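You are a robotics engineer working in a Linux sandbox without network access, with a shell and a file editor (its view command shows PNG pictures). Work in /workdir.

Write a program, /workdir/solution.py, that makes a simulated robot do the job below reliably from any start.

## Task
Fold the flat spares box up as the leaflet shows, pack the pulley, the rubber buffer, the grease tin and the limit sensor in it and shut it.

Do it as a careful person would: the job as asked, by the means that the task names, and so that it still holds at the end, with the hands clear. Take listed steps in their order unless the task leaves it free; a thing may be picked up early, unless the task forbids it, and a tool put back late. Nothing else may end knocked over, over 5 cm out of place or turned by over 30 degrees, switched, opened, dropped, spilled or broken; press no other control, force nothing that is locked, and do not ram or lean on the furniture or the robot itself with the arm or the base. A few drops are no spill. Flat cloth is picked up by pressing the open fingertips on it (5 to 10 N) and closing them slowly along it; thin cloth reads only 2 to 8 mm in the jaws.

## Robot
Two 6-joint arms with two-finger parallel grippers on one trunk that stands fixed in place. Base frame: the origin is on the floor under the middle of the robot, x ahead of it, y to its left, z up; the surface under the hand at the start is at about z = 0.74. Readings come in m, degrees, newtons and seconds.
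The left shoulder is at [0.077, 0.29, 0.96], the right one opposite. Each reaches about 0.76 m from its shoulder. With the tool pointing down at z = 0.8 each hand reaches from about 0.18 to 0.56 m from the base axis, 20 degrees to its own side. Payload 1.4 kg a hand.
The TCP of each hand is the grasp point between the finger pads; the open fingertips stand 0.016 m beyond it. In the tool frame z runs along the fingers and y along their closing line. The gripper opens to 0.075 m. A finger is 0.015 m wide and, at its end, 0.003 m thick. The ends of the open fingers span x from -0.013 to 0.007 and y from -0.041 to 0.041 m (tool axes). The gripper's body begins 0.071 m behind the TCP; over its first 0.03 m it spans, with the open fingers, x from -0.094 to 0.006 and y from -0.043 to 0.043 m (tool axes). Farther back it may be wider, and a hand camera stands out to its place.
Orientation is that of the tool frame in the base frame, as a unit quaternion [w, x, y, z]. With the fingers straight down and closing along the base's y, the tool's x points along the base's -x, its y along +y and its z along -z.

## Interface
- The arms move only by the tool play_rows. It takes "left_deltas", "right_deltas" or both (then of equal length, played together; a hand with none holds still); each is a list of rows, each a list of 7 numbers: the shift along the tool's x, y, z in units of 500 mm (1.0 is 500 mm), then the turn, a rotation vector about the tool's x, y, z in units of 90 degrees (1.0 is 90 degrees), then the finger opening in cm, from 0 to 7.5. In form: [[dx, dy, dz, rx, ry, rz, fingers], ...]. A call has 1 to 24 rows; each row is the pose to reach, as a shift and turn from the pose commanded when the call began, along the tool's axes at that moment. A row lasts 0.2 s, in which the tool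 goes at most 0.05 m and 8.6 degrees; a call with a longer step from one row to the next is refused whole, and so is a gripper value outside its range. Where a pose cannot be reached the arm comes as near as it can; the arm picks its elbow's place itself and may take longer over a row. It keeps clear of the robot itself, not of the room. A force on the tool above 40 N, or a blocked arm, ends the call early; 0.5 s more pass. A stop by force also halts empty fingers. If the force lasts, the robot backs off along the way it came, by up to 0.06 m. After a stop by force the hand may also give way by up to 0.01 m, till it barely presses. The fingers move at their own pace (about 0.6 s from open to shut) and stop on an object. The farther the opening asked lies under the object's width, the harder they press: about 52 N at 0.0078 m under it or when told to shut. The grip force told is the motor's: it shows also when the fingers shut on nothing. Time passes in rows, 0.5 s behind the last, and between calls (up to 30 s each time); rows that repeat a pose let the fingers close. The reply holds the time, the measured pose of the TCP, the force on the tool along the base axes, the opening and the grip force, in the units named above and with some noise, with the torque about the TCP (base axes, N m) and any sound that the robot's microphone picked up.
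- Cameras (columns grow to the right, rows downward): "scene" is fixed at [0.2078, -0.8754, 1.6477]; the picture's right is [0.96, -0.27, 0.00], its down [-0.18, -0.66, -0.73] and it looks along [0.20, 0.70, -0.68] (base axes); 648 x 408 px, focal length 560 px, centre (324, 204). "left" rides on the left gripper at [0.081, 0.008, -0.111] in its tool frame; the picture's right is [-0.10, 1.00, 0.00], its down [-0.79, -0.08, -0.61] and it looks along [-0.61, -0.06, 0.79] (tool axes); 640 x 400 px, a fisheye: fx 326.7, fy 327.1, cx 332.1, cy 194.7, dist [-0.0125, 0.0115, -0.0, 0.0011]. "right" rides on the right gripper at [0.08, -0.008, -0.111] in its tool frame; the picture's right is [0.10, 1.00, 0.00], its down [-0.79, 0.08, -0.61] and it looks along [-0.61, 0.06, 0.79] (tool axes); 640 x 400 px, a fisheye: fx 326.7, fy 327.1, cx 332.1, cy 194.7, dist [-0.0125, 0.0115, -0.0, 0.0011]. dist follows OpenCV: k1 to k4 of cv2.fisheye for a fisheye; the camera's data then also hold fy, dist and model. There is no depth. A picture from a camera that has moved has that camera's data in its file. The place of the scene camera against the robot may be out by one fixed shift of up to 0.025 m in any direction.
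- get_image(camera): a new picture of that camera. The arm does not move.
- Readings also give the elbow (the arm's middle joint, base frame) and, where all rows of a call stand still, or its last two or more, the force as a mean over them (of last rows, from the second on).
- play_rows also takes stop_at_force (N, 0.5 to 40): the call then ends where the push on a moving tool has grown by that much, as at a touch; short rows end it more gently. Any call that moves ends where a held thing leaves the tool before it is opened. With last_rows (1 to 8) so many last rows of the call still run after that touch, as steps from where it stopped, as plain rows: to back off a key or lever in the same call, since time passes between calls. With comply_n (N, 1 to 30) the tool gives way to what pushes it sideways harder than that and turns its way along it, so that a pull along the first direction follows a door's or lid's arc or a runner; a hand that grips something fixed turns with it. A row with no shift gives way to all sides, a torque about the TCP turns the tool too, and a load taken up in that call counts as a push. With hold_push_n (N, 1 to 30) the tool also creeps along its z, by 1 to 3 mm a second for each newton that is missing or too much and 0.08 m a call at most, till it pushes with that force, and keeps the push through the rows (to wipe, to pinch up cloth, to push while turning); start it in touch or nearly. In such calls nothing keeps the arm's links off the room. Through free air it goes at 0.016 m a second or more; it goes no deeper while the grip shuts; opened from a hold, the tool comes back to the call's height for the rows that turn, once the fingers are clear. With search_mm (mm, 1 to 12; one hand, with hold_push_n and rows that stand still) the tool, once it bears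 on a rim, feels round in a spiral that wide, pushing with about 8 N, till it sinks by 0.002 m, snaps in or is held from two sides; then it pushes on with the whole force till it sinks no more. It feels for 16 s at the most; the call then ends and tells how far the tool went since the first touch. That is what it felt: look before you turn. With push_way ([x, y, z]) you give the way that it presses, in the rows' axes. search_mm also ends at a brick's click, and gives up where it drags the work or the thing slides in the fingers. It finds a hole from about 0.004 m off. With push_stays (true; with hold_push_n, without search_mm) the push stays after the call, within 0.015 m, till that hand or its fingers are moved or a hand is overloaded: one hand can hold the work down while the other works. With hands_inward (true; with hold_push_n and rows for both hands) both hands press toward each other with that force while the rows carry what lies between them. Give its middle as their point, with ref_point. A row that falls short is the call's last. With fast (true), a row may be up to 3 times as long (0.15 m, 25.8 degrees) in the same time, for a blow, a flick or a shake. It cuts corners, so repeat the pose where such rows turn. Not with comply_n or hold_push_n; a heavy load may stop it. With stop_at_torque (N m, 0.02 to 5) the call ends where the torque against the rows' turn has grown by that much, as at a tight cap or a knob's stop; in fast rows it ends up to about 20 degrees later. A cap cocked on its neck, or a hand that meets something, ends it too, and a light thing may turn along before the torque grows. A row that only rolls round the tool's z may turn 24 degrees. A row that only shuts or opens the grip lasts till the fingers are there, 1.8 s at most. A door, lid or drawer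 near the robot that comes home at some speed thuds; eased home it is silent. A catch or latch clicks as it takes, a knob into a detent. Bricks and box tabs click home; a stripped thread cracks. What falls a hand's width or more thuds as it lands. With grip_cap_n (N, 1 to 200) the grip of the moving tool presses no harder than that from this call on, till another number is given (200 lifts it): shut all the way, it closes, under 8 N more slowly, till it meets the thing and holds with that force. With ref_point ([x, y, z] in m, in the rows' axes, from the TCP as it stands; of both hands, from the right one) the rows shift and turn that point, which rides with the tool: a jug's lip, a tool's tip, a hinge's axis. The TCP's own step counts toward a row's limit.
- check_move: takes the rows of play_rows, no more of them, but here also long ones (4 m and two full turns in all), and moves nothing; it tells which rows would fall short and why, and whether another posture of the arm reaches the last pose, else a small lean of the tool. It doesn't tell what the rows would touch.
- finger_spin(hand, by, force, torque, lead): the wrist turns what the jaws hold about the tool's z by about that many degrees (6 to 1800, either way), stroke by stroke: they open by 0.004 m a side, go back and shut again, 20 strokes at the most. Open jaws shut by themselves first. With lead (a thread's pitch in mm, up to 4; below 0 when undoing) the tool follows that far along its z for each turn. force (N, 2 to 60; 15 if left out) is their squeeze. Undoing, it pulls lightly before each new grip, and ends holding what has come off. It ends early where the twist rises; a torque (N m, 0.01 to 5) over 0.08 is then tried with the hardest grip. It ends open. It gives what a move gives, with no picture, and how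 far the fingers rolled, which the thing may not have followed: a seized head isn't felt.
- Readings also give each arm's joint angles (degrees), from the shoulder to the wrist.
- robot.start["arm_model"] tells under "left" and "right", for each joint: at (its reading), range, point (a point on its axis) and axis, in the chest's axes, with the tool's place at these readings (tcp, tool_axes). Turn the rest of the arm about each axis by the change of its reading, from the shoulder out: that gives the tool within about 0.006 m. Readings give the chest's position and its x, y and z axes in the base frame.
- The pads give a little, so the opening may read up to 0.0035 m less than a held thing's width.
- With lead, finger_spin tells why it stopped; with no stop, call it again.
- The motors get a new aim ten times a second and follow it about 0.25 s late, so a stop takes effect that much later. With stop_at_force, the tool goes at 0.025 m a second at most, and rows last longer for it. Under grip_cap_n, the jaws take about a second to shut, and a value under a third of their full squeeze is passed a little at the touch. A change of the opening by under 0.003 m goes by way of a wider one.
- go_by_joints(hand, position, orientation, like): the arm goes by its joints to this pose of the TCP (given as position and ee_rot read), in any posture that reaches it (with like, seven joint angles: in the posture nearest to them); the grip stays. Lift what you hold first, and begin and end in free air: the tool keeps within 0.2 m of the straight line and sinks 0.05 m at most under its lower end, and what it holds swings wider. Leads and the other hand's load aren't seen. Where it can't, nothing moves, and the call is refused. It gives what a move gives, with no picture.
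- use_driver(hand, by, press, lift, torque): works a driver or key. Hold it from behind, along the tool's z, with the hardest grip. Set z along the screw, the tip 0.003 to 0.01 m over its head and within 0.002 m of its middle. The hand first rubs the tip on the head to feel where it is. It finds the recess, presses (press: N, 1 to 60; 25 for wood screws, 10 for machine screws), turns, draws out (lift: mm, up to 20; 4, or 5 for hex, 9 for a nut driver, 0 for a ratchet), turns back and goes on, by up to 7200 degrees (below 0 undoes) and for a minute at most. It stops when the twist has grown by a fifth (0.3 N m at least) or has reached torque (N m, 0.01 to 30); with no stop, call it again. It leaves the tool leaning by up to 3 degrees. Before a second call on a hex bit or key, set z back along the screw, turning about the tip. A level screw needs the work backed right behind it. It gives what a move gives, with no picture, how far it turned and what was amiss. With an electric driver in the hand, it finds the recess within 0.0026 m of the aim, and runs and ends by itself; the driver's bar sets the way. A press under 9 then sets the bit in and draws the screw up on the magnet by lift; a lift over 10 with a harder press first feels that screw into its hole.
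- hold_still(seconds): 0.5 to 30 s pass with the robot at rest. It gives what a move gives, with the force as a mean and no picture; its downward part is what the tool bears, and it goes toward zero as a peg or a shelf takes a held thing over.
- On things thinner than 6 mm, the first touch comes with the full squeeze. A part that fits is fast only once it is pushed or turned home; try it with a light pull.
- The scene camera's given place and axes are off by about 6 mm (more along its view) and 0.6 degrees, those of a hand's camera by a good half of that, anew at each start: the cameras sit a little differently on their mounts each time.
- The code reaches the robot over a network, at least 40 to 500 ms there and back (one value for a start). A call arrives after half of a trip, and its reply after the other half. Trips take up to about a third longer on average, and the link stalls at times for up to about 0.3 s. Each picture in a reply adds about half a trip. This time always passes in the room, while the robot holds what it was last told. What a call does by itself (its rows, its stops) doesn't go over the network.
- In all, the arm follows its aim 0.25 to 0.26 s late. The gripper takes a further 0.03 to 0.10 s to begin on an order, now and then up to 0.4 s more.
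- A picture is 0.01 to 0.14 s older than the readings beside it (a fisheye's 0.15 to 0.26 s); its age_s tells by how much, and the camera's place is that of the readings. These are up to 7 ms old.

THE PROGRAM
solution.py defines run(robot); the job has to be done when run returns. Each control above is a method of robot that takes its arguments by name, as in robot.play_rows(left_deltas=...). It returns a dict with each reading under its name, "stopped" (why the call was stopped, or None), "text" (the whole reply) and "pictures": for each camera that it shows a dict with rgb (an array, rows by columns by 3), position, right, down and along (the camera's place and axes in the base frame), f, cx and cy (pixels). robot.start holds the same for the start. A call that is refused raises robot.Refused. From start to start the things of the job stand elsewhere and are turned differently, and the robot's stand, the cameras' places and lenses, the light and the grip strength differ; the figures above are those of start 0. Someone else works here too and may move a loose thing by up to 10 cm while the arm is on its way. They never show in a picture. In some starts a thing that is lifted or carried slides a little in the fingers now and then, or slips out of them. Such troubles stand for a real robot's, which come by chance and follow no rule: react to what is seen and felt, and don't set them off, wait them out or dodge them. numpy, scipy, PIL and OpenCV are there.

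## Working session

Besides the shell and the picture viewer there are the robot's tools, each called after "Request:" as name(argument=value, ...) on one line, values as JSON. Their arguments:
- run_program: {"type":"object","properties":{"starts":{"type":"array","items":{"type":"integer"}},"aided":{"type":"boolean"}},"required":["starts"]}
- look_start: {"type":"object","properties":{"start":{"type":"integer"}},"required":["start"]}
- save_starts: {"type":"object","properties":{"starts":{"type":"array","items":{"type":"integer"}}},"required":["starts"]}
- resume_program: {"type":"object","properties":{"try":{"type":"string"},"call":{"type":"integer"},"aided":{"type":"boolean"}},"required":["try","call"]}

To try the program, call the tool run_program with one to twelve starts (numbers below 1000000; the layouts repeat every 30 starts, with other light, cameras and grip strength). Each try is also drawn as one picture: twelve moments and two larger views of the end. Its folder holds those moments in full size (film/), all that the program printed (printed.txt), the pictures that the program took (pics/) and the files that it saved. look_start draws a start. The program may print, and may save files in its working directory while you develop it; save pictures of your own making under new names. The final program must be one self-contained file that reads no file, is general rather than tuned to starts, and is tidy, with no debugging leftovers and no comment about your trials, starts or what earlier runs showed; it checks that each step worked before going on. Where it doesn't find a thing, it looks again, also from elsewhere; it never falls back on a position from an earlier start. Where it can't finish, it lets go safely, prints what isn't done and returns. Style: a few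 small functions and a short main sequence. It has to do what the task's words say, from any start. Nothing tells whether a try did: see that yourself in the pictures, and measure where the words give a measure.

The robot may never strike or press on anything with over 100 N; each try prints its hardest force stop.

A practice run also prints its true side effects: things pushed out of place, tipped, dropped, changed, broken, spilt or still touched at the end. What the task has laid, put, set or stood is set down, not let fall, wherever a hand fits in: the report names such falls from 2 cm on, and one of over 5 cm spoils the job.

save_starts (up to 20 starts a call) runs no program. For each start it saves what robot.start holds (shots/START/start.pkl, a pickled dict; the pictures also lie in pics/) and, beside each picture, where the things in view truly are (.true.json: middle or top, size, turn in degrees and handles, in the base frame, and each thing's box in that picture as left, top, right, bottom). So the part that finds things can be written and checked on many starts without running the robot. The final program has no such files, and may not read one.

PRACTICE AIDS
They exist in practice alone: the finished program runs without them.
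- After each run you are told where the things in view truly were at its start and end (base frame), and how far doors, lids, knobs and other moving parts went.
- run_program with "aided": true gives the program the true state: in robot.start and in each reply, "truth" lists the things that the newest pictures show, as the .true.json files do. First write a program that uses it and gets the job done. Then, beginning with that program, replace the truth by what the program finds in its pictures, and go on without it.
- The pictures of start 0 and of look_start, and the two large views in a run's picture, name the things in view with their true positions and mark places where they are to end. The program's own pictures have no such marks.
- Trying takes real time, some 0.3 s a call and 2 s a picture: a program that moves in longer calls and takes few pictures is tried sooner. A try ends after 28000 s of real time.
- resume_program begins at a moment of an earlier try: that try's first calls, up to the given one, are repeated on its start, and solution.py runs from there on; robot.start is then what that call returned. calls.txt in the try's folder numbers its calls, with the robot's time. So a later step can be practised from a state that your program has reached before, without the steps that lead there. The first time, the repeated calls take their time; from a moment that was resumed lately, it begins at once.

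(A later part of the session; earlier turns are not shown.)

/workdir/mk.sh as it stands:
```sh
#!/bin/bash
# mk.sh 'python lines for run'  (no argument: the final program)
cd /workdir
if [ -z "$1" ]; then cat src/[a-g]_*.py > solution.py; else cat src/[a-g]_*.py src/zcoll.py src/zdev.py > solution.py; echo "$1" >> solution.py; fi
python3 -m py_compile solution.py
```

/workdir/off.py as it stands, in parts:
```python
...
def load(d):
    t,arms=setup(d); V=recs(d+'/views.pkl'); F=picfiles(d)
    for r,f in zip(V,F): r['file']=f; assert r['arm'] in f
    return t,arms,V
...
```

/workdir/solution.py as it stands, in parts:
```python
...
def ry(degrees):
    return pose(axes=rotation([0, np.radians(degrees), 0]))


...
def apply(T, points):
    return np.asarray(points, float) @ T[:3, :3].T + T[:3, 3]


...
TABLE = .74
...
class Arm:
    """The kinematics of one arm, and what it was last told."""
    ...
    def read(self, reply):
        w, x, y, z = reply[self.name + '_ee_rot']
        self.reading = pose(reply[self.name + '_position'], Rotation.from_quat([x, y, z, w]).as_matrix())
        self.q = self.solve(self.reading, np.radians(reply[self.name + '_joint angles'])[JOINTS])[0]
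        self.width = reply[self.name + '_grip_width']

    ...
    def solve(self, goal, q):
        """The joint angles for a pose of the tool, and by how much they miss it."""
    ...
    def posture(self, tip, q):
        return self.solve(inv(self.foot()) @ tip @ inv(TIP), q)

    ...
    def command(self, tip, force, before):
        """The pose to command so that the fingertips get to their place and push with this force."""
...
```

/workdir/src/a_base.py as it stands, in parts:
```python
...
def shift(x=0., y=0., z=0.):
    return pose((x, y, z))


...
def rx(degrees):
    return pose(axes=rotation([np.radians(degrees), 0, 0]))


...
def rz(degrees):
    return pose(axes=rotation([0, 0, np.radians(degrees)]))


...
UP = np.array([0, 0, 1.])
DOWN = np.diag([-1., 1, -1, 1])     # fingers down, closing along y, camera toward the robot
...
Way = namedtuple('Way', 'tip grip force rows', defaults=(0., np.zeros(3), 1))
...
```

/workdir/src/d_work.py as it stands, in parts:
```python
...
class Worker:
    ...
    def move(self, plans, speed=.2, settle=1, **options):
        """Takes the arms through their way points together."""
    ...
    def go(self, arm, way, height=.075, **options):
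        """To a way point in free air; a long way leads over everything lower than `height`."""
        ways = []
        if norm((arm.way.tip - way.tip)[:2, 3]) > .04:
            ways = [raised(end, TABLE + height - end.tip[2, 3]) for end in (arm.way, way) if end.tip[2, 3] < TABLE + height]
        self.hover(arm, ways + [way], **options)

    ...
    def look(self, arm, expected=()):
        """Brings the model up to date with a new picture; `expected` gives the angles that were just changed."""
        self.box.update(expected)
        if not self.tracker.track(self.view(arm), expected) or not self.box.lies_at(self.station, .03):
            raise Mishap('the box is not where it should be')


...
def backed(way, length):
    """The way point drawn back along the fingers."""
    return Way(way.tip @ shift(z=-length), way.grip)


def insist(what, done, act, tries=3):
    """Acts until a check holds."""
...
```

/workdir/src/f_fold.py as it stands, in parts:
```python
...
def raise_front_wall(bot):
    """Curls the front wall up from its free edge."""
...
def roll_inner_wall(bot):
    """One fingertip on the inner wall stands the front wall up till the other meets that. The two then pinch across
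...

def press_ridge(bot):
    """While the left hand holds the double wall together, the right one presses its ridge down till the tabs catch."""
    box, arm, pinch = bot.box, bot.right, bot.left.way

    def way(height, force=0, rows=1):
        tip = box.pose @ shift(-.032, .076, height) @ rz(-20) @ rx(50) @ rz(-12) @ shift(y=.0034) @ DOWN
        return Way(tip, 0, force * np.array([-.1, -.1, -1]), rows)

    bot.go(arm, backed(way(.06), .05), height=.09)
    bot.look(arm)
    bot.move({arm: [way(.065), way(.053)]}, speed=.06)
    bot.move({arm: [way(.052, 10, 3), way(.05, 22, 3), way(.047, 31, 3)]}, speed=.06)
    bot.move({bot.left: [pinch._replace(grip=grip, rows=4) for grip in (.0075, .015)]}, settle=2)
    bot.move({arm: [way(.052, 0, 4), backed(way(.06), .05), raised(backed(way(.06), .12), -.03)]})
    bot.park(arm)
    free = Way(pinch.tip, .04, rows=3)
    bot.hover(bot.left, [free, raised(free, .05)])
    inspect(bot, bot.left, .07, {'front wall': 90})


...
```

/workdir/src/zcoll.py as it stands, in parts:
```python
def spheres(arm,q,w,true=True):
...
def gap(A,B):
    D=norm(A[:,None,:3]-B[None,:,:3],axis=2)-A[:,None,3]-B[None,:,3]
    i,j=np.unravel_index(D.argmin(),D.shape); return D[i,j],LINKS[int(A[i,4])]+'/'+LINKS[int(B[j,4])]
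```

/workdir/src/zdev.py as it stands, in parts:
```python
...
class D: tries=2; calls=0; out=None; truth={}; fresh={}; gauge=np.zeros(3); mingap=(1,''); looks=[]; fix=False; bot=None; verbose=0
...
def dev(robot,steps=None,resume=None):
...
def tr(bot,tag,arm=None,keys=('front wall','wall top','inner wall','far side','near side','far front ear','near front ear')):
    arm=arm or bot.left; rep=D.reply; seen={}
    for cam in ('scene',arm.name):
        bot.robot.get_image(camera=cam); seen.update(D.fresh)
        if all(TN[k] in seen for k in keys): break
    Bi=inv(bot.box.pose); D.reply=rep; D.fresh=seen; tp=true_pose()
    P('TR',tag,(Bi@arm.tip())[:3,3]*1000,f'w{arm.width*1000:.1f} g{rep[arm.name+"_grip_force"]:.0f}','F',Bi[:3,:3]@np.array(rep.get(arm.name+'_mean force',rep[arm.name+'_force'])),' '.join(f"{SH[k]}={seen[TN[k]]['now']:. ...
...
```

```bash
cd /workdir; for s in 8 1 29 22 19; do echo == $s; awk '/SAVE fold_ears/{f=1} f{print} /SAVE fold_front|UNFINISHED/{exit}' runs/091_start$s/det.txt | grep -E "roll_inner.*0 6\] |press_ridge|MISHAP|heard" | grep -vE "want\[-?0 -?0 -?0\] \| r .*want\[-?0 -?0 -?0\]" | awk '/press_ridge r /{f=1;print;next} /R \[-[0-9]+ -[0-9]+ [0-9][0-9]+\]/{f=0} f||/heard|MISHAP/{print}' | sed -e 's/press_ridge/PR/; s/want\[[^]]*\]//g' | cut -c1-140; done
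```

```text
== 8
152 PR r 0.92 d[0 1 0]  e[8 3 0] 
153 PR | l [22 70 17] lag[-3 2 3] w11.4 F[2 -1 1]  | R [-30 78 57] lag[-0 -0 -1] w0.0 F[-4 -6 6] 
154   ! PR stopped in row 8 (left hand): the held thing left the tool; the commanded pose is now the measured one
156 PR | l [21 71 17] lag[-2 1 3] w11.2 F[-8 3 3]  | R [-32 73 38] lag[-5 -8 -9] w0.0 F[-7 -6 28] 
157 PR | L [18 72 16] lag[1 -0 4] w15.4 F[-4 1 3]  | r [-32 74 38] lag[-5 -8 -9] w0.0 F[-5 -3 26] 
164 MISHAP the inner wall sprang back
199 PR r 0.98 d[2 -2 3]  e[5 1 1] 
200 PR | l [17 69 22] lag[3 0 -2] w11.0 F[-3 2 4]  | R [-32 77 55] lag[1 1 0] w0.0 F[-1 -2 4] 
201 PR | l [17 71 21] lag[2 -2 -1] w11.4 F[-2 2 4]  | R [-33 73 37] lag[-3 -7 -9] w0.0 F[-5 -4 26] 
202 PR | L [18 71 17] lag[2 -2 3] w15.0 F[0 0 2]  | r [-33 73 37] lag[-3 -8 -8] w0.0 F[-3 -4 25] 
208 MISHAP the inner wall sprang back
242 PR r 0.95 d[4 1 4]  e[5 1 0] 
243 PR | l [21 71 16] lag[1 -0 4] w10.6 F[-1 -1 2]  | R [-31 77 55] lag[0 0 0] w0.0 F[-2 -5 6] 
244 PR | l [21 72 16] lag[0 -1 4] w10.6 F[-1 0 2]  | R [-32 73 37] lag[-4 -8 -9] w0.0 F[-2 -2 22] 
245 PR | L [20 73 15] lag[2 -2 5] w14.8 F[0 -1 2]  | r [-32 73 37] lag[-4 -8 -9] w0.0 F[-1 -0 22] 
251 MISHAP the inner wall sprang back
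296 PR r 0.95 d[2 1 2] NBE=64(70) e[7 0 1] 
297 PR | l [20 71 18] lag[1 0 2] w10.6 F[-4 2 3]  | R [-31 77 55] lag[0 0 1] w0.0 F[-3 -4 3] 
298 PR | l [21 74 17] lag[0 -2 3] w10.6 F[-3 1 4]  | R [-31 74 37] lag[-5 -8 -7] w0.0 F[-5 -1 27] 
299 PR | L [21 73 16] lag[-0 -2 4] w14.9 F[-1 1 2]  | r [-30 74 36] lag[-6 -8 -6] w0.0 F[-4 -0 24] 
307   ! seat_tabs heard: click, click
== 1
138 PR r 0.99 d[0 4 1] inner=180(75+96) e[-1 7 1] 
139 PR | l [16 71 26] lag[2 4 -6] w12.2 F[-1 1 14]  | R [-32 76 54] lag[2 2 1] w0.0 F[-1 -2 4] 
140 PR | l [16 71 25] lag[2 5 -5] w12.2 F[-2 1 15]  | R [-27 73 36] lag[-10 -6 -3] w0.0 F[-5 -1 28] 
141 PR | L [17 75 17] lag[1 1 2] w15.0 F[0 -1 6]  | r [-27 74 36] lag[-10 -7 -3] w0.0 F[-5 -2 26] 
146 MISHAP the inner wall sprang back
178 PR r 0.98 d[-0 -1 3]  e[-3 4 0] 
179 PR | l [18 72 16] lag[-1 -1 4] w11.0 F[-8 4 2]  | R [-32 77 54] lag[2 1 1] w0.0 F[-3 -4 4] 
180 PR | l [18 73 16] lag[-1 -2 4] w11.5 F[-7 4 3]  | R [-32 72 37] lag[-5 -6 -5] w0.0 F[-5 -8 30] 
181   ! PR heard: click, click
181 PR | L [15 75 16] lag[2 -4 4] w15.4 F[-2 2 1]  | r [-29 73 35] lag[-8 -7 -3] w0.0 F[-4 -5 26] 
== 29
135 PR r 0.95 d[3 3 1]   
136 PR | l [17 72 20] lag[4 2 -0] w10.7 F[-3 1 7]  | R [-32 77 56] lag[1 0 -0] w0.0 F[-3 -5 6] 
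137 PR | l [18 76 19] lag[3 -2 1] w11.7 F[-1 1 4]  | R [-32 75 39] lag[-4 -9 -8] w0.0 F[-4 -2 28] 
138 PR | L [18 76 18] lag[3 -2 2] w14.7 F[-3 2 4]  | r [-31 75 39] lag[-5 -9 -8] w0.0 F[-4 -5 27] 
144 MISHAP the inner wall sprang back
178 PR r 0.97 d[-2 2 3]  e[-4 1 1] 
179 PR | l [20 73 17] lag[-4 1 2] w11.0 F[-7 3 3]  | R [-32 77 54] lag[2 1 2] w0.0 F[-4 -6 4] 
180   ! PR heard: click, click
180 PR | l [21 75 17] lag[-5 -2 3] w11.7 F[-3 3 0]  | R [-34 73 36] lag[-3 -8 -5] w0.0 F[-6 -7 28] 
181 PR | L [20 75 17] lag[-4 -2 3] w14.7 F[1 1 2]  | r [-32 74 35] lag[-5 -9 -5] w0.0 F[-4 -5 26] 
== 22
132 PR r 0.95 d[3 2 1]  e[5 2 1] 
133 PR | l [18 72 19] lag[3 1 0] w11.1 F[-3 -1 4]  | R [-31 78 57] lag[0 -0 -2] w0.0 F[-3 -6 7] 
134 PR | l [18 75 19] lag[3 -2 1] w11.9 F[-3 1 4]  | R [-34 75 41] lag[-2 -10 -11] w0.0 F[-3 -6 30] 
135   ! PR heard: click, click
135 PR | L [21 75 17] lag[1 -3 3] w15.4 F[-2 1 3]  | r [-32 74 40] lag[-5 -9 -10] w0.0 F[-3 -5 26] 
== 19
213 PR r 0.95 d[2 -1 1]  e[-1 4 1] 
214 PR | l [21 72 16] lag[-0 -1 4] w11.5 F[-6 3 1]  | R [-31 77 55] lag[0 1 1] w0.0 F[-5 -5 5] 
215 PR | l [21 73 16] lag[-1 -2 4] w12.7 F[-6 3 1]  | R [-35 74 38] lag[-2 -7 -7] w0.0 F[-8 -10 35] 
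216   ! PR heard: click, click
216 PR | L [20 75 16] lag[0 -4 4] w14.9 F[-1 2 1]  | r [-32 75 36] lag[-5 -8 -6] w0.0 F[-5 -5 29] 
```

```bash
cd /workdir; grep -h "SAVE fold_ears" runs/091_start{8,21,1,29}/out.txt; cat > exp.py <<'E'
K=('front wall','wall top','inner wall')
def prep(bot):
    box=bot.box
    insist('x', lambda: box['front wall'] + box['inner wall'] > 50, lambda: raise_front_wall(bot))
    bot.sounds=''
    roll_inner_wall(bot)
def exp1(bot):
    box, arm, pinch = bot.box, bot.right, bot.left.way
    def way(height, force=0, rows=1, y=.076):
        tip = box.pose @ shift(-.032, y, height) @ rz(-20) @ rx(50) @ rz(-12) @ shift(y=.0034) @ DOWN
        return Way(tip, 0, force * np.array([-.1, -.1, -1]), rows)
    tr(bot,'rolled',bot.left,K)
    bot.go(arm, backed(way(.06), .05), height=.09)
    bot.look(arm)
    bot.move({arm: [way(.065), way(.053)]}, speed=.06); tr(bot,'touch',arm,K)
    bot.move({arm: [way(.052, 10, 3)]}, speed=.06); tr(bot,'10',arm,K)
    bot.move({arm: [way(.05, 22, 3)]}, speed=.06); tr(bot,'22',arm,K)
    bot.move({arm: [way(.047, 31, 3)]}, speed=.06); tr(bot,'31',arm,K)
    for grip in (.0075,.015):
        bot.move({bot.left: [pinch._replace(grip=grip, rows=4)]}, settle=2); tr(bot,f'grip{grip}',bot.left,K)
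    if bot.sounds.count('click')>=2: return
    bot.move({bot.left: [Way(shift(z=.006)@pinch.tip,.015,rows=3),Way(shift(z=.006)@pinch.tip,.009,rows=4)]}, settle=2); tr(bot,'up',bot.left,K)
    bot.move({bot.left: [Way(shift(z=-.004)@pinch.tip,.009,-20*UP,5)]}, settle=2); tr(bot,'drag',bot.left,K)
    bot.move({bot.left: [Way(shift(z=-.004)@pinch.tip,.013,-10*UP,5)]}, settle=2); tr(bot,'loosen',bot.left,K)
    if bot.sounds.count('click')>=2: return
    bot.move({arm: [way(.056, 0, 4),way(.056,0,2,.072),way(.052,10,3,.072),way(.05,22,3,.072),way(.047,31,3,.072)]}, speed=.06); tr(bot,'inner31',arm,K)
    for grip in (.0075,.015):
        bot.move({bot.left: [pinch._replace(grip=grip, rows=4)]}, settle=2); tr(bot,f'grip{grip}',bot.left,K)
def run(robot): D.tries=1; dev(robot,steps=[prep,exp1],resume=(91,'fold_ears'))
E
./mk.sh "$(cat exp.py)"
```

```text
129 == SAVE fold_ears [357 35 -6] cpu 13
123 == SAVE fold_ears [352 38 0] cpu 13
117 == SAVE fold_ears [385 28 -0] cpu 13
111 == SAVE fold_ears [359 33 -3] cpu 12
```

Request:
resume_program(try="091_start8", call=129, aided=true)

```text
start 8: the program ran to its end; ended at 293 s after 53 calls; force stops 0; side effects: none; picture: runs/092_start8/film.png
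truly, at the start (base frame, m): flat spares box middle [0.369, 0.119, 0.741], turned 140.0 degrees; pulley middle [0.569, 0.212, 0.749], turned -46.0 degrees; flat spares box inside top [0.368, 0.118, 0.743], turned 140.0 degrees; rubber buffer middle [0.572, -0.008, 0.749], turned 84.0 degrees; grease tin middle [0.505, -0.124, 0.749], turned 83.0 degrees; limit sensor middle [0.529, 0.055, 0.748], turned 156.0 degrees; flat spares box right side middle [0.295, 0.18, 0.741], turned to -0.0 degrees (shut 90.0, open 0.0); flat spares box right back ear middle [0.232, 0.103, 0.741], turned to 0.0 degrees (shut 90.0, open 0.0); flat spares box back wall middle [0.305, 0.042, 0.741], turned to -0.0 degrees (shut 90.0, open 0.0); flat spares box right front ear middle [0.361, 0.259, 0.741], turned to -0.0 degrees (shut 90.0, open 0.0); flat spares box left lid wing middle [0.307, -0.088, 0.741], turned to 0.0 degrees (shut 90.0, open 0.0); flat spares box lid middle [0.244, -0.031, 0.741], turned to -0.0 degrees (shut 90.0, open 0.0); flat spares box front wall middle [0.433, 0.196, 0.741], turned to -0.0 degrees (shut 90.0, open 0.0); flat spares box lid flap middle [0.186, -0.101, 0.741], turned to 0.0 degrees (shut 90.0, open 0.0); flat spares box wall top middle [0.45, 0.217, 0.741], turned to -0.0 degrees (shut 90.0, open 0.0); flat spares box left side middle [0.442, 0.058, 0.741], turned to -0.0 degrees (shut 90.0, open 0.0)
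truly, at the end (base frame, m): flat spares box middle [0.365, 0.022, 0.742], turned 173.0 degrees; pulley middle [0.569, 0.212, 0.749], turned -46.0 degrees; flat spares box inside top [0.364, 0.02, 0.743], turned 173.0 degrees; rubber buffer middle [0.572, -0.008, 0.749], turned 84.0 degrees; grease tin middle [0.537, -0.134, 0.749], turned 80.0 degrees; limit sensor middle [0.539, 0.067, 0.748], turned 152.0 degrees; flat spares box lid flap middle [0.33, -0.262, 0.742], turned to 0.5 degrees (shut 90.0, open 0.0); flat spares box wall top middle [0.373, 0.095, 0.789], turned to 76.1 degrees (shut 90.0, open 0.0); flat spares box lid middle [0.341, -0.172, 0.741], turned to 0.0 degrees (shut 90.0, open 0.0); flat spares box right front ear middle [0.331, 0.1, 0.766], turned to 89.6 degrees (shut 90.0, open 0.0); flat spares box right lid wing middle [0.256, -0.165, 0.742], turned to 0.2 degrees (shut 90.0, open 0.0); flat spares box front wall middle [0.374, 0.098, 0.765], turned to 89.6 degrees (shut 90.0, open 0.0); flat spares box inner wall middle [0.373, 0.091, 0.767], turned to 102.8 degrees (shut 90.0, open 0.0); flat spares box left lid wing middle [0.425, -0.185, 0.742], turned to 0.3 degrees (shut 90.0, open 0.0); flat spares box left front ear middle [0.416, 0.089, 0.766], turned to 89.6 degrees (shut 90.0, open 0.0); flat spares box right back ear middle [0.308, -0.054, 0.766], turned to 70.2 degrees (shut 90.0, open 0.0)
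truly, parts that move: flat spares box right side turns from 90 (shut) to 0 (open) degrees: -0 at the start, -0 to 142.7 on the way, 88.6 at the end; flat spares box right back ear turns from 90 (shut) to 0 (open) degrees: 0 at the start, -17.1 to 136.7 on the way, 70.2 at the end; flat spares box back wall turns from 90 (shut) to 0 (open) degrees: -0 at the start, -1.2 to 0.5 on the way, -0 at the end; flat spares box right front ear turns from 90 (shut) to 0 (open) degrees: -0 at the start, -17.1 to 135.5 on the way, 89.6 at the end; flat spares box left lid wing turns from 90 (shut) to 0 (open) degrees: 0 at the start, 0 to 0.4 on the way, 0.3 at the end; flat spares box lid turns from 90 (shut) to 0 (open) degrees: -0 at the start, -0.5 to 0.1 on the way, 0 at the end; flat spares box front wall turns from 90 (shut) to 0 (open) degrees: -0 at the start, -0.4 to 94.8 on the way, 89.6 at the end; flat spares box lid flap turns from 90 (shut) to 0 (open) degrees: 0 at the start, 0 to 0.6 on the way, 0.5 at the end
```

Request:
resume_program(try="091_start21", call=123, aided=true)

```text
start 21: the program ran to its end; ended at 283 s after 52 calls; force stops 0; side effects: none; picture: runs/093_start21/film.png
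truly, at the start (base frame, m): flat spares box middle [0.361, 0.042, 0.741], turned -178.0 degrees; pulley middle [0.494, 0.211, 0.749], turned -113.0 degrees; flat spares box inside top [0.361, 0.04, 0.743], turned -178.0 degrees; rubber buffer middle [0.556, 0.2, 0.749], turned -163.0 degrees; grease tin middle [0.523, 0.128, 0.749], turned -125.0 degrees; limit sensor middle [0.587, -0.021, 0.748], turned 30.0 degrees; flat spares box right back ear middle [0.27, -0.061, 0.741], turned to 0.0 degrees (shut 90.0, open 0.0); flat spares box back wall middle [0.364, -0.058, 0.741], turned to -0.0 degrees (shut 90.0, open 0.0); flat spares box right side middle [0.266, 0.039, 0.741], turned to -0.0 degrees (shut 90.0, open 0.0); flat spares box right lid wing middle [0.283, -0.159, 0.741], turned to 0.0 degrees (shut 90.0, open 0.0); flat spares box lid middle [0.367, -0.153, 0.741], turned to 0.0 degrees (shut 90.0, open 0.0); flat spares box inner wall middle [0.356, 0.195, 0.741], turned to 0.0 degrees (shut 90.0, open 0.0); flat spares box wall top middle [0.357, 0.169, 0.741], turned to -0.0 degrees (shut 90.0, open 0.0); flat spares box front wall middle [0.358, 0.142, 0.741], turned to -0.0 degrees (shut 90.0, open 0.0); flat spares box right front ear middle [0.263, 0.141, 0.741], turned to -0.0 degrees (shut 90.0, open 0.0); flat spares box left back ear middle [0.459, -0.055, 0.741], turned to 0.0 degrees (shut 90.0, open 0.0)
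truly, at the end (base frame, m): flat spares box middle [0.371, 0.039, 0.741], turned -174.0 degrees; pulley middle [0.485, 0.262, 0.749], turned -112.0 degrees; flat spares box inside top [0.371, 0.037, 0.743], turned -174.0 degrees; rubber buffer middle [0.556, 0.2, 0.749], turned -163.0 degrees; grease tin middle [0.539, 0.13, 0.749], turned -124.0 degrees; limit sensor middle [0.587, -0.021, 0.748], turned 30.0 degrees; flat spares box inner wall middle [0.363, 0.121, 0.794], turned to 63.7 degrees (shut 90.0, open 0.0); flat spares box lid flap middle [0.399, -0.245, 0.742], turned to 0.0 degrees (shut 90.0, open 0.0); flat spares box right lid wing middle [0.306, -0.167, 0.742], turned to 0.1 degrees (shut 90.0, open 0.0); flat spares box right front ear middle [0.317, 0.112, 0.77], turned to 80.1 degrees (shut 90.0, open 0.0); flat spares box front wall middle [0.362, 0.129, 0.76], turned to 52.8 degrees (shut 90.0, open 0.0); flat spares box lid middle [0.39, -0.155, 0.742], turned to -0.0 degrees (shut 90.0, open 0.0); flat spares box left front ear middle [0.411, 0.122, 0.77], turned to 79.7 degrees (shut 90.0, open 0.0); white guide roller middle [0.425, 0.34, 0.746], turned -90.0 degrees; orange bridge bar middle [0.35, 0.38, 0.744], turned 0.0 degrees; flat spares box right back ear middle [0.328, -0.049, 0.769], turned to 67.9 degrees (shut 90.0, open 0.0)
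truly, parts that move: flat spares box right back ear turns from 90 (shut) to 0 (open) degrees: 0 at the start, -17.3 to 133 on the way, 67.9 at the end; flat spares box back wall turns from 90 (shut) to 0 (open) degrees: -0 at the start, -1 to 0.4 on the way, 0 at the end; flat spares box right side turns from 90 (shut) to 0 (open) degrees: -0 at the start, -0 to 142.9 on the way, 80.2 at the end; flat spares box right lid wing turns from 90 (shut) to 0 (open) degrees: 0 at the start, 0 to 0.1 on the way, 0.1 at the end; flat spares box lid turns from 90 (shut) to 0 (open) degrees: 0 at the start, -0.5 to 0.2 on the way, -0 at the end; flat spares box inner wall turns from 90 (shut) to 0 (open) degrees: 0 at the start, -0.3 to 108.7 on the way, 63.7 at the end; flat spares box wall top turns from 90 (shut) to 0 (open) degrees: -0 at the start, -0.6 to 76.9 on the way, 42.5 at the end; flat spares box front wall turns from 90 (shut) to 0 (open) degrees: -0 at the start, -0.5 to 94 on the way, 52.8 at the end
```

```bash
cd /workdir; for d in runs/092* runs/093*; do echo == $d; grep -E "TR|heard|SAVE|raise_front_wall l|MISHAP|CRASH" $d/out.txt | cut -c1-150; done
```

```text
== runs/092_start8
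131 raise_front_wall l 0.99 d[-1 -0 2] inner=11(-0+13) e[9 -2 -0] 
135 raise_front_wall l 0.96 d[-2 0 -0] front=23(25) inner=47(23+23) e[10 -2 -0] 
149 == SAVE prep [359 34 -7] cpu 2
150 TR rolled [23 69 17] w11.0 g2 F [7 -4 3] front=90 top=62 inner=114 [-7 -3 0]
155 TR touch [-30 78 56] w0.0 g42 F [-3 -5 5] front=90 top=62 inner=114 [-8 -2 -0]
157 TR 10 [-29 78 52] w0.0 g42 F [-4 -5 12] front=90 top=62 inner=114 [-8 -2 -0]
159 TR 22 [-31 76 47] w0.0 g41 F [-3 -4 21] front=90 top=67 inner=110 [-8 -2 -1]
161 TR 31 [-33 74 38] w0.0 g41 F [-2 -4 28] front=90 top=70 inner=108 [-8 -2 -1]
163 TR grip0.0075 [21 70 17] w9.1 g14 F [-4 2 2] front=90 top=74 inner=106 [-7 -1 -0]
165 TR grip0.015 [20 71 16] w14.8 g0 F [-0 -0 1] front=90 top=75 inner=104 [-7 -1 -0]
167 TR up [21 70 28] w9.5 g6 F [2 -1 -2] front=90 top=75 inner=105 [-7 -1 -0]
169 TR drag [21 70 12] w9.4 g4 F [-5 2 19] front=90 top=76 inner=104 [-7 -1 -0]
171 TR loosen [21 72 14] w13.3 g0 F [1 -0 10] front=90 top=76 inner=103 [-7 -1 -1]
173 TR inner31 [-34 70 37] w0.0 g41 F [-4 1 24] front=90 top=75 inner=104 [-7 -3 -0]
175 TR grip0.0075 [20 70 16] w9.1 g14 F [-0 -1 -3] front=90 top=75 inner=105 [-7 -3 -0]
177 TR grip0.015 [21 71 17] w14.6 g0 F [5 -3 -3] front=90 top=75 inner=104 [-6 -3 -0]
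177 == SAVE exp1 [360 34 -7] cpu 2
== runs/093_start21
125 raise_front_wall l 0.99 d[-1 1 1] inner=11(-0+13)  
129 raise_front_wall l 0.97 d[-1 -3 -0] front=26(26) inner=47(22+23)  
142 == SAVE prep [354 40 0] cpu 2
143 TR rolled [18 67 26] w13.0 g19 F [-1 -0 15] front=89 top=76 inner=94 [2 -6 0]
147 TR touch [-31 78 55] w0.0 g40 F [-2 -4 4] front=89 top=74 inner=97 [3 -2 -0]
149 TR 10 [-29 78 51] w0.0 g40 F [-0 -1 10] front=89 top=74 inner=97 [3 -2 -0]
151 TR 22 [-30 77 46] w0.0 g40 F [-3 -1 19] front=89 top=74 inner=98 [3 -2 -0]
153 TR 31 [-33 74 38] w0.0 g40 F [-1 -1 27] front=89 top=74 inner=98 [3 -2 -0]
155 TR grip0.0075 [18 70 25] w11.5 g30 F [-1 1 15] front=89 top=73 inner=100 [3 -2 -0]
158 TR grip0.015 [19 69 27] w14.8 g0 F [-1 1 1] front=89 top=72 inner=101 [3 -2 -0]
160 TR up [19 72 28] w11.2 g22 F [3 -3 -1] front=89 top=72 inner=100 [3 -1 -0]
162 TR drag [16 72 19] w11.5 g24 F [4 -1 29] front=89 top=72 inner=101 [3 -1 -0]
164 TR loosen [18 72 14] w11.2 g44 F [-6 -1 9] front=90 top=70 inner=107 [3 -1 -0]
166 TR inner31 [-34 72 39] w0.0 g40 F [-2 2 21] front=90 top=71 inner=106 [4 -2 -0]
168 TR grip0.0075 [18 73 16] w10.1 g24 F [-3 -3 -5] front=90 top=70 inner=108 [4 -1 1]
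170 TR grip0.015 [17 72 16] w15.1 g0 F [0 -1 0] front=90 top=70 inner=109 [5 -2 1]
170 == SAVE exp1 [353 36 0] cpu 2
```

```bash
cd /workdir; cat > exp.py <<'E'
K=('front wall','wall top','inner wall')
def exp2(bot):
    box, arm, pinch = bot.box, bot.right, bot.left.way
    def way(height, force=0, rows=1, y=.076):
        tip = box.pose @ shift(-.032, y, height) @ rz(-20) @ rx(50) @ rz(-12) @ shift(y=.0034) @ DOWN
        return Way(tip, 0, force * np.array([0, .2, -1]), rows)
    bot.go(arm, backed(way(.06), .05), height=.09)
    bot.look(arm)
    bot.move({arm: [way(.065)]}, speed=.06)
    for y in (.075,.072,.069,.066):
        bot.move({arm: [way(.062,0,2,y),way(.053,0,2,y)]}, speed=.06); bot.robot.get_image(camera='left'); tr(bot,f'touch{y}',arm,K)
        bot.move({arm: [way(.052, 10, 3,y),way(.05, 22, 3,y)]}, speed=.06); tr(bot,'22',arm,K)
        bot.move({arm: [way(.054, 0, 4,y),way(.062,0,1,y)]}, speed=.06)
    tr(bot,'end',arm,K)
def run(robot): D.tries=1; dev(robot,steps=[exp2],resume=(92,'prep'))
E
./mk.sh "$(cat exp.py)"; tail -3 runs/092_start8/calls.txt | cut -c1-100
```

```text
180 289.5 s play_rows
181 290.3 s go_by_joints
182 293.2 s play_rows
```

Request:
resume_program(try="092_start8", call=149, aided=true)

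```text
start 8: the program ran to its end; ended at 259 s after 7 calls; force stops 0; side effects: spares box front is still touched; spares box roll is still touched; spares box inner is still touched; spares box left side is still touched; picture: runs/094_start8/film.png
truly, at the start (base frame, m): flat spares box middle [0.369, 0.119, 0.741], turned 140.0 degrees; pulley middle [0.569, 0.212, 0.749], turned -46.0 degrees; flat spares box inside top [0.368, 0.118, 0.743], turned 140.0 degrees; rubber buffer middle [0.572, -0.008, 0.749], turned 84.0 degrees; grease tin middle [0.505, -0.124, 0.749], turned 83.0 degrees; limit sensor middle [0.529, 0.055, 0.748], turned 156.0 degrees; flat spares box right side middle [0.295, 0.18, 0.741], turned to -0.0 degrees (shut 90.0, open 0.0); flat spares box right back ear middle [0.232, 0.103, 0.741], turned to 0.0 degrees (shut 90.0, open 0.0); flat spares box back wall middle [0.305, 0.042, 0.741], turned to -0.0 degrees (shut 90.0, open 0.0); flat spares box right front ear middle [0.361, 0.259, 0.741], turned to -0.0 degrees (shut 90.0, open 0.0); flat spares box left lid wing middle [0.307, -0.088, 0.741], turned to 0.0 degrees (shut 90.0, open 0.0); flat spares box lid middle [0.244, -0.031, 0.741], turned to -0.0 degrees (shut 90.0, open 0.0); flat spares box front wall middle [0.433, 0.196, 0.741], turned to -0.0 degrees (shut 90.0, open 0.0); flat spares box lid flap middle [0.186, -0.101, 0.741], turned to 0.0 degrees (shut 90.0, open 0.0); flat spares box wall top middle [0.45, 0.217, 0.741], turned to -0.0 degrees (shut 90.0, open 0.0); flat spares box left side middle [0.442, 0.058, 0.741], turned to -0.0 degrees (shut 90.0, open 0.0)
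truly, at the end (base frame, m): flat spares box middle [0.367, 0.029, 0.742], turned 172.0 degrees; pulley middle [0.569, 0.212, 0.749], turned -46.0 degrees; flat spares box inside top [0.367, 0.027, 0.743], turned 172.0 degrees; rubber buffer middle [0.572, -0.008, 0.749], turned 84.0 degrees; grease tin middle [0.537, -0.134, 0.749], turned 80.0 degrees; limit sensor middle [0.539, 0.067, 0.748], turned 152.0 degrees; flat spares box inner wall middle [0.377, 0.097, 0.768], turned to 114.3 degrees (shut 90.0, open 0.0); flat spares box front wall middle [0.378, 0.104, 0.765], turned to 90.0 degrees (shut 90.0, open 0.0); flat spares box wall top middle [0.378, 0.101, 0.79], turned to 62.0 degrees (shut 90.0, open 0.0); flat spares box right side middle [0.297, 0.039, 0.765], turned to 91.3 degrees (shut 90.0, open 0.0); flat spares box left side middle [0.439, 0.018, 0.765], turned to 88.0 degrees (shut 90.0, open 0.0); flat spares box right back ear middle [0.31, -0.046, 0.764], turned to 70.2 degrees (shut 90.0, open 0.0); flat spares box left back ear middle [0.402, -0.058, 0.766], turned to 73.8 degrees (shut 90.0, open 0.0); flat spares box back wall middle [0.353, -0.071, 0.742], turned to -0.0 degrees (shut 90.0, open 0.0); flat spares box lid middle [0.339, -0.165, 0.742], turned to 0.0 degrees (shut 90.0, open 0.0); flat spares box right lid wing middle [0.255, -0.156, 0.742], turned to 0.2 degrees (shut 90.0, open 0.0)
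truly, parts that move: flat spares box right side turns from 90 (shut) to 0 (open) degrees: -0 at the start, -0 to 91.9 on the way, 91.3 at the end; flat spares box right back ear turns from 90 (shut) to 0 (open) degrees: 0 at the start, 0 to 70.4 on the way, 70.2 at the end; flat spares box back wall turns from 90 (shut) to 0 (open) degrees: -0 at the start, -0 to 0.5 on the way, -0 at the end; flat spares box right front ear turns from 90 (shut) to 0 (open) degrees: -0 at the start, -0 to 109.9 on the way, 89.6 at the end; flat spares box left lid wing turns from 90 (shut) to 0 (open) degrees: 0 at the start, 0 to 0 on the way, 0 at the end; flat spares box lid turns from 90 (shut) to 0 (open) degrees: -0 at the start, -0 to -0 on the way, 0 at the end; flat spares box front wall turns from 90 (shut) to 0 (open) degrees: -0 at the start, -0 to 94.8 on the way, 90 at the end; flat spares box lid flap turns from 90 (shut) to 0 (open) degrees: 0 at the start, 0 to 0 on the way, 0 at the end
```

```bash
cd /workdir; for d in runs/094*; do echo == $d; grep -E "TR|heard|SAVE|exp2 r|MISHAP|CRASH" $d/out.txt | cut -c1-150; ls $d/pics | tr '\n' ' '; done
```

```text
== runs/094_start8
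152 exp2 r 0.96 d[0 1 0]  e[8 3 0] 
156 CRASH ^^^^^^^^^^^
    P('TR',tag,(Bi@arm.tip())[:3,3]*1000,f'w{arm.width*1000:.1f} g{rep[arm.name+"_grip_force"]:.0f}','F',Bi[:3,:3]@np.array(rep.get(arm.name+'_mean fo
186_right.json 186_right.png 189_left.json 189_left.png 190_scene.json 190_scene.png 
```

```bash
cd /workdir; sed -i "s/bot.robot.get_image(camera='left'); tr(bot,f'touch{y}',arm,K)/tr(bot,f'touch{y}',arm,K); bot.robot.get_image(camera='left')/" exp.py; ./mk.sh "$(cat exp.py)"
```

```text
(no output)
```

Request:
resume_program(try="092_start8", call=149, aided=true)

```text
start 8: the program ran to its end; ended at 291 s after 34 calls; force stops 0; side effects: none; picture: runs/095_start8/film.png
truly, at the start (base frame, m): flat spares box middle [0.369, 0.119, 0.741], turned 140.0 degrees; pulley middle [0.569, 0.212, 0.749], turned -46.0 degrees; flat spares box inside top [0.368, 0.118, 0.743], turned 140.0 degrees; rubber buffer middle [0.572, -0.008, 0.749], turned 84.0 degrees; grease tin middle [0.505, -0.124, 0.749], turned 83.0 degrees; limit sensor middle [0.529, 0.055, 0.748], turned 156.0 degrees; flat spares box right side middle [0.295, 0.18, 0.741], turned to -0.0 degrees (shut 90.0, open 0.0); flat spares box right back ear middle [0.232, 0.103, 0.741], turned to 0.0 degrees (shut 90.0, open 0.0); flat spares box back wall middle [0.305, 0.042, 0.741], turned to -0.0 degrees (shut 90.0, open 0.0); flat spares box right front ear middle [0.361, 0.259, 0.741], turned to -0.0 degrees (shut 90.0, open 0.0); flat spares box left lid wing middle [0.307, -0.088, 0.741], turned to 0.0 degrees (shut 90.0, open 0.0); flat spares box lid middle [0.244, -0.031, 0.741], turned to -0.0 degrees (shut 90.0, open 0.0); flat spares box front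 wall middle [0.433, 0.196, 0.741], turned to -0.0 degrees (shut 90.0, open 0.0); flat spares box lid flap middle [0.186, -0.101, 0.741], turned to 0.0 degrees (shut 90.0, open 0.0); flat spares box wall top middle [0.45, 0.217, 0.741], turned to -0.0 degrees (shut 90.0, open 0.0); flat spares box left side middle [0.442, 0.058, 0.741], turned to -0.0 degrees (shut 90.0, open 0.0)
truly, at the end (base frame, m): flat spares box middle [0.369, 0.033, 0.741], turned 171.0 degrees; pulley middle [0.569, 0.212, 0.749], turned -46.0 degrees; flat spares box inside top [0.369, 0.031, 0.743], turned 171.0 degrees; rubber buffer middle [0.572, -0.008, 0.749], turned 84.0 degrees; grease tin middle [0.537, -0.134, 0.749], turned 80.0 degrees; limit sensor middle [0.539, 0.067, 0.748], turned 152.0 degrees; flat spares box wall top middle [0.385, 0.136, 0.783], turned to 37.5 degrees (shut 90.0, open 0.0); flat spares box inner wall middle [0.382, 0.115, 0.795], turned to 67.7 degrees (shut 90.0, open 0.0); flat spares box lid flap middle [0.326, -0.25, 0.742], turned to 0.5 degrees (shut 90.0, open 0.0); flat spares box right front ear middle [0.334, 0.117, 0.77], turned to 80.1 degrees (shut 90.0, open 0.0); flat spares box lid middle [0.34, -0.161, 0.741], turned to 0.0 degrees (shut 90.0, open 0.0); flat spares box front wall middle [0.383, 0.122, 0.76], turned to 53.0 degrees (shut 90.0, open 0.0); flat spares box right lid wing middle [0.255, -0.151, 0.742], turned to 0.2 degrees (shut 90.0, open 0.0); flat spares box left lid wing middle [0.423, -0.176, 0.742], turned to 0.3 degrees (shut 90.0, open 0.0); flat spares box left front ear middle [0.428, 0.103, 0.77], turned to 79.4 degrees (shut 90.0, open 0.0); flat spares box right side middle [0.295, 0.044, 0.765], turned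 to 80.1 degrees (shut 90.0, open 0.0)
truly, parts that move: flat spares box right side turns from 90 (shut) to 0 (open) degrees: -0 at the start, -0 to 91.5 on the way, 80.1 at the end; flat spares box right back ear turns from 90 (shut) to 0 (open) degrees: 0 at the start, 0 to 70.3 on the way, 70 at the end; flat spares box back wall turns from 90 (shut) to 0 (open) degrees: -0 at the start, -1 to 0.4 on the way, -0 at the end; flat spares box right front ear turns from 90 (shut) to 0 (open) degrees: -0 at the start, -0 to 89.6 on the way, 80.1 at the end; flat spares box left lid wing turns from 90 (shut) to 0 (open) degrees: 0 at the start, 0 to 0.3 on the way, 0.3 at the end; flat spares box lid turns from 90 (shut) to 0 (open) degrees: -0 at the start, -0.2 to 0.4 on the way, 0 at the end; flat spares box front wall turns from 90 (shut) to 0 (open) degrees: -0 at the start, -0 to 90.1 on the way, 53 at the end; flat spares box lid flap turns from 90 (shut) to 0 (open) degrees: 0 at the start, 0 to 0.5 on the way, 0.5 at the end
```

```bash
cd /workdir; for d in runs/095*; do echo == $d; grep -E "TR|heard|SAVE|exp2 r|MISHAP|CRASH" $d/out.txt | cut -c1-150; ls $d/pics/*png | xargs -n1 basename| tr '\n' ' '; done; python3 - <<'E'
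import cv2,glob,numpy as np
F=sorted(glob.glob('/workdir/runs/095*/pics/*left.png'))
ims=[cv2.resize(np.uint8(255*(cv2.imread(f)[200:400,170:490]/255)**.6),None,fx=2,fy=2,interpolation=cv2.INTER_CUBIC) for f in F[:4]]
cv2.imwrite('/workdir/v/a.png',np.vstack([np.hstack(ims[:2]),np.hstack(ims[2:4])]))
E
```

```text
== runs/095_start8
152 exp2 r 0.95 d[0 1 0]  e[8 3 0] 
155 TR touch0.075 [-29 77 56] w0.0 g42 F [-3 -2 5] front=90 top=62 inner=114 [-8 -2 -0]
158 TR 22 [-31 77 49] w0.0 g41 F [-5 -7 20] front=90 top=64 inner=113 [-8 -2 -0]
161 TR touch0.072 [-33 74 56] w0.0 g41 F [-3 -4 5] front=90 top=64 inner=112 [-8 -1 -1]
164 TR 22 [-34 77 50] w0.0 g41 F [-5 -8 21] front=90 top=66 inner=111 [-10 1 -3]
167 TR touch0.069 [-32 70 54] w0.0 g42 F [-1 -2 4] front=90 top=67 inner=110 [-9 2 -2]
170 TR 22 [-40 44 12] w0.0 g41 F [-1 -2 11] front=90 top=67 inner=110 [-9 2 -2]
173 TR touch0.066 [-33 67 55] w0.0 g41 F [-2 0 4] front=90 top=66 inner=110 [-9 2 -2]
176 TR 22 [-40 41 12] w0.0 g41 F [0 -0 9] front=90 top=66 inner=110 [-9 2 -2]
178 TR end [-32 65 61] w0.0 g42 F [1 3 -6] front=90 top=66 inner=110 [-9 2 -2]
178 == SAVE exp2 [360 34 -6] cpu 1
186_right.png 189_scene.png 190_left.png 192_scene.png 195_scene.png 196_left.png 198_scene.png 201_scene.png 202_left.png 204_scene.png 207_scene.png 208_left.png 210_scene.png 212_scene.png 
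```

View /workdir/v/a.png

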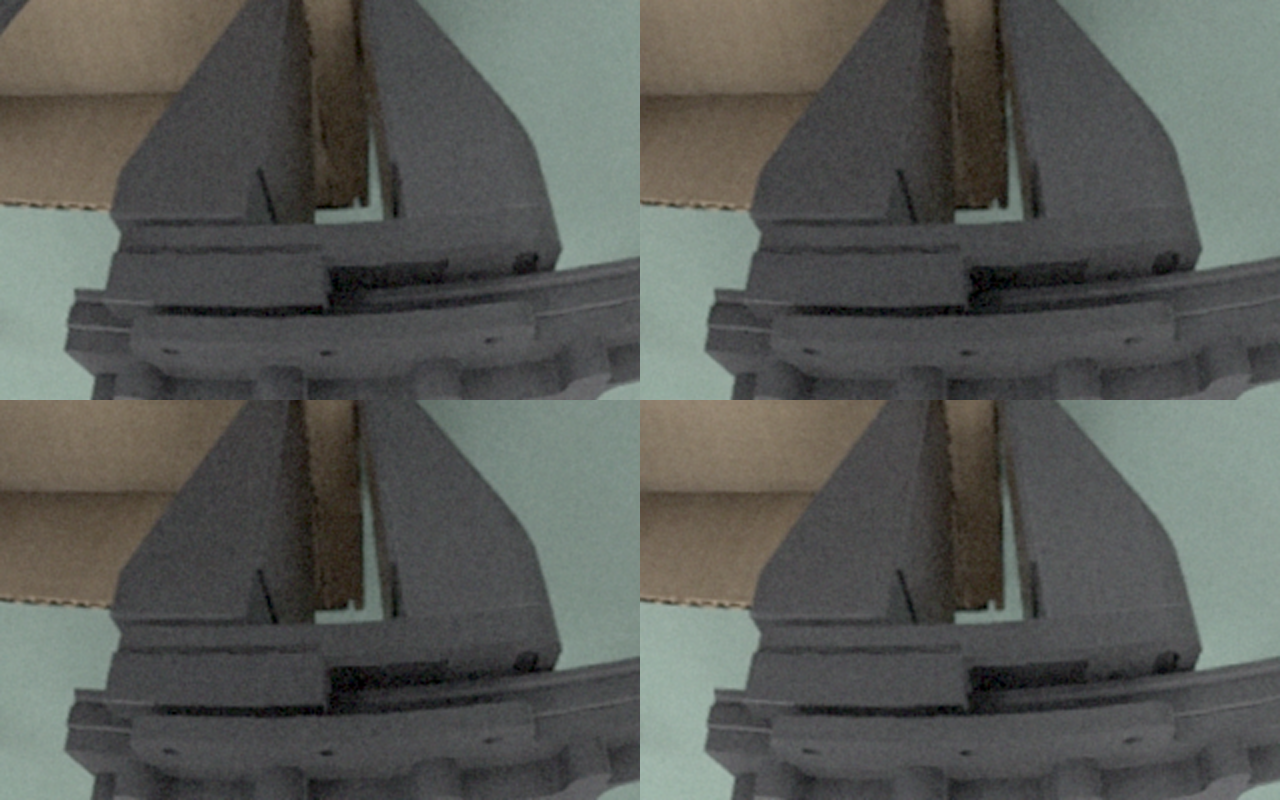

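```bash
cd /workdir; ./mk.sh; cat > t12.py <<'E'
import pickle,sys,itertools
exec(open('/workdir/solution.py').read()); exec(open('/workdir/src/zcoll.py').read())
st=pickle.load(open('/workdir/runs/090_start4/start.pkl','rb'))
L,R=[Arm(n,st,np.zeros(30)) for n in ('left','right')]
np.set_printoptions(precision=3,suppress=True,linewidth=200)
def cmd(a,tip,F,w):
    q,m=a.posture(tip,a.zero); a.slack=np.zeros(6); T,_=a.command(tip,np.array(F,float),q); qc,_=a.solve(T,q)
    return spheres(a,q,w),spheres(a,qc,w),m,q,apply(T,(.086,0,-.118))
for bx,by in ((.352,.035),(.385,.03)):
  B=shift(bx,by,TABLE)
  for xl,ll in ((.018,13),(.03,16)):
    a,ac,ml,ql,_=cmd(L,B@shift(xl,.0725,.021)@ry(ll)@DOWN,(0,0,-6),.011)
    b,bc,mr,q,c=cmd(R,B@shift(-.032,.076,.05)@rz(-20)@rx(50)@rz(-12)@DOWN,(0,0,-28),0)
    print(bx,xl,ll,'left miss',round(ml,4),'elbow',np.degrees(ql[2]).round(),'now',gap(a,b),gap(ac,bc))
    for lean in (20,25,30,35):
        res=[]
        for xr,psi,sp in itertools.product((-.045,-.055),(-45,-30,-15,0),(0,-20,-40,-60)):
            b,bc,mr,q,c=cmd(R,B@shift(xr,.069,.05)@rz(psi)@rx(lean)@rz(sp)@DOWN,(0,0,-25),0)
            if mr>.001 or abs(q[5])>np.radians(112): continue
            res.append((round(min(gap(a,b)[0],gap(ac,bc)[0])*1000),gap(ac,bc)[1],xr,psi,sp,int(np.degrees(q[5])),int(np.degrees(q[2])),c[[0,2]].round(2).tolist()))
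        res.sort(reverse=True); print('  ',lean,*res[:2])
E
python3 t12.py
```

```text
0.352 0.018 13 left miss 0.0 elbow 79.0 now (np.float64(0.027387781550985427), 'body/body') (np.float64(0.06567666634195968), 'body/body')
   20 (5, 'camera/camera', -0.045, 0, -60, 110, 101, [0.26, 0.89]) (1, 'camera/camera', -0.055, 0, -60, 111, 103, [0.25, 0.89])
   25 (13, 'camera/camera', -0.045, 0, -60, 110, 106, [0.26, 0.89]) (9, 'camera/camera', -0.055, 0, -60, 111, 108, [0.25, 0.89])
   30 (21, 'camera/camera', -0.045, 0, -60, 110, 110, [0.26, 0.89]) (18, 'camera/camera', -0.055, 0, -60, 111, 113, [0.25, 0.89])
   35 (27, 'camera/camera', -0.055, 0, -60, 111, 117, [0.25, 0.89]) (24, 'camera/camera', -0.045, 0, -60, 110, 114, [0.26, 0.88])
0.352 0.03 16 left miss 0.0 elbow 69.0 now (np.float64(0.032888048032993486), 'camera/body') (np.float64(0.07305952014719086), 'body/body')
   20 (4, 'camera/wrist', -0.055, -45, 0, 100, 105, [0.19, 0.88]) (2, 'camera/wrist', -0.055, 0, -60, 111, 103, [0.25, 0.89])
   25 (12, 'camera/wrist', -0.055, -45, 0, 100, 111, [0.18, 0.87]) (10, 'camera/wrist', -0.055, 0, -60, 111, 108, [0.25, 0.89])
   30 (21, 'camera/wrist', -0.055, -45, 0, 100, 117, [0.18, 0.87]) (19, 'camera/camera', -0.055, 0, -60, 111, 113, [0.25, 0.89])
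   35 (30, 'camera/wrist', -0.055, -45, 0, 99, 123, [0.17, 0.86]) (28, 'camera/camera', -0.055, 0, -60, 111, 117, [0.25, 0.89])
0.385 0.018 13 left miss 0.0 elbow 64.0 now (np.float64(0.027381474747396693), 'body/body') (np.float64(0.0658047318988588), 'body/body')
   20 (5, 'camera/camera', -0.045, 0, -60, 106, 94, [0.29, 0.89]) (1, 'camera/camera', -0.055, 0, -60, 107, 97, [0.28, 0.89])
   25 (13, 'camera/camera', -0.045, 0, -60, 106, 99, [0.29, 0.89]) (9, 'camera/camera', -0.055, 0, -60, 107, 102, [0.28, 0.89])
   30 (21, 'camera/camera', -0.045, 0, -60, 106, 104, [0.29, 0.89]) (18, 'camera/camera', -0.055, 0, -60, 107, 106, [0.28, 0.89])
   35 (27, 'camera/camera', -0.055, 0, -60, 107, 110, [0.28, 0.88]) (24, 'camera/camera', -0.045, 0, -60, 106, 108, [0.29, 0.88])
0.385 0.03 16 left miss 0.0 elbow 51.0 now (np.float64(0.03287605908358823), 'camera/body') (np.float64(0.07321920774819264), 'body/body')
   20 (4, 'camera/wrist', -0.055, -45, 0, 96, 100, [0.23, 0.88]) (2, 'camera/wrist', -0.055, 0, -60, 107, 97, [0.28, 0.89])
   25 (12, 'camera/wrist', -0.055, -45, 0, 96, 107, [0.22, 0.87]) (10, 'camera/wrist', -0.055, 0, -60, 107, 102, [0.28, 0.89])
   30 (21, 'camera/wrist', -0.055, -45, 0, 96, 113, [0.21, 0.87]) (19, 'camera/camera', -0.055, 0, -60, 107, 106, [0.28, 0.89])
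   35 (30, 'camera/wrist', -0.055, -45, 0, 95, 119, [0.2, 0.86]) (28, 'camera/camera', -0.055, 0, -60, 107, 110, [0.28, 0.88])
```

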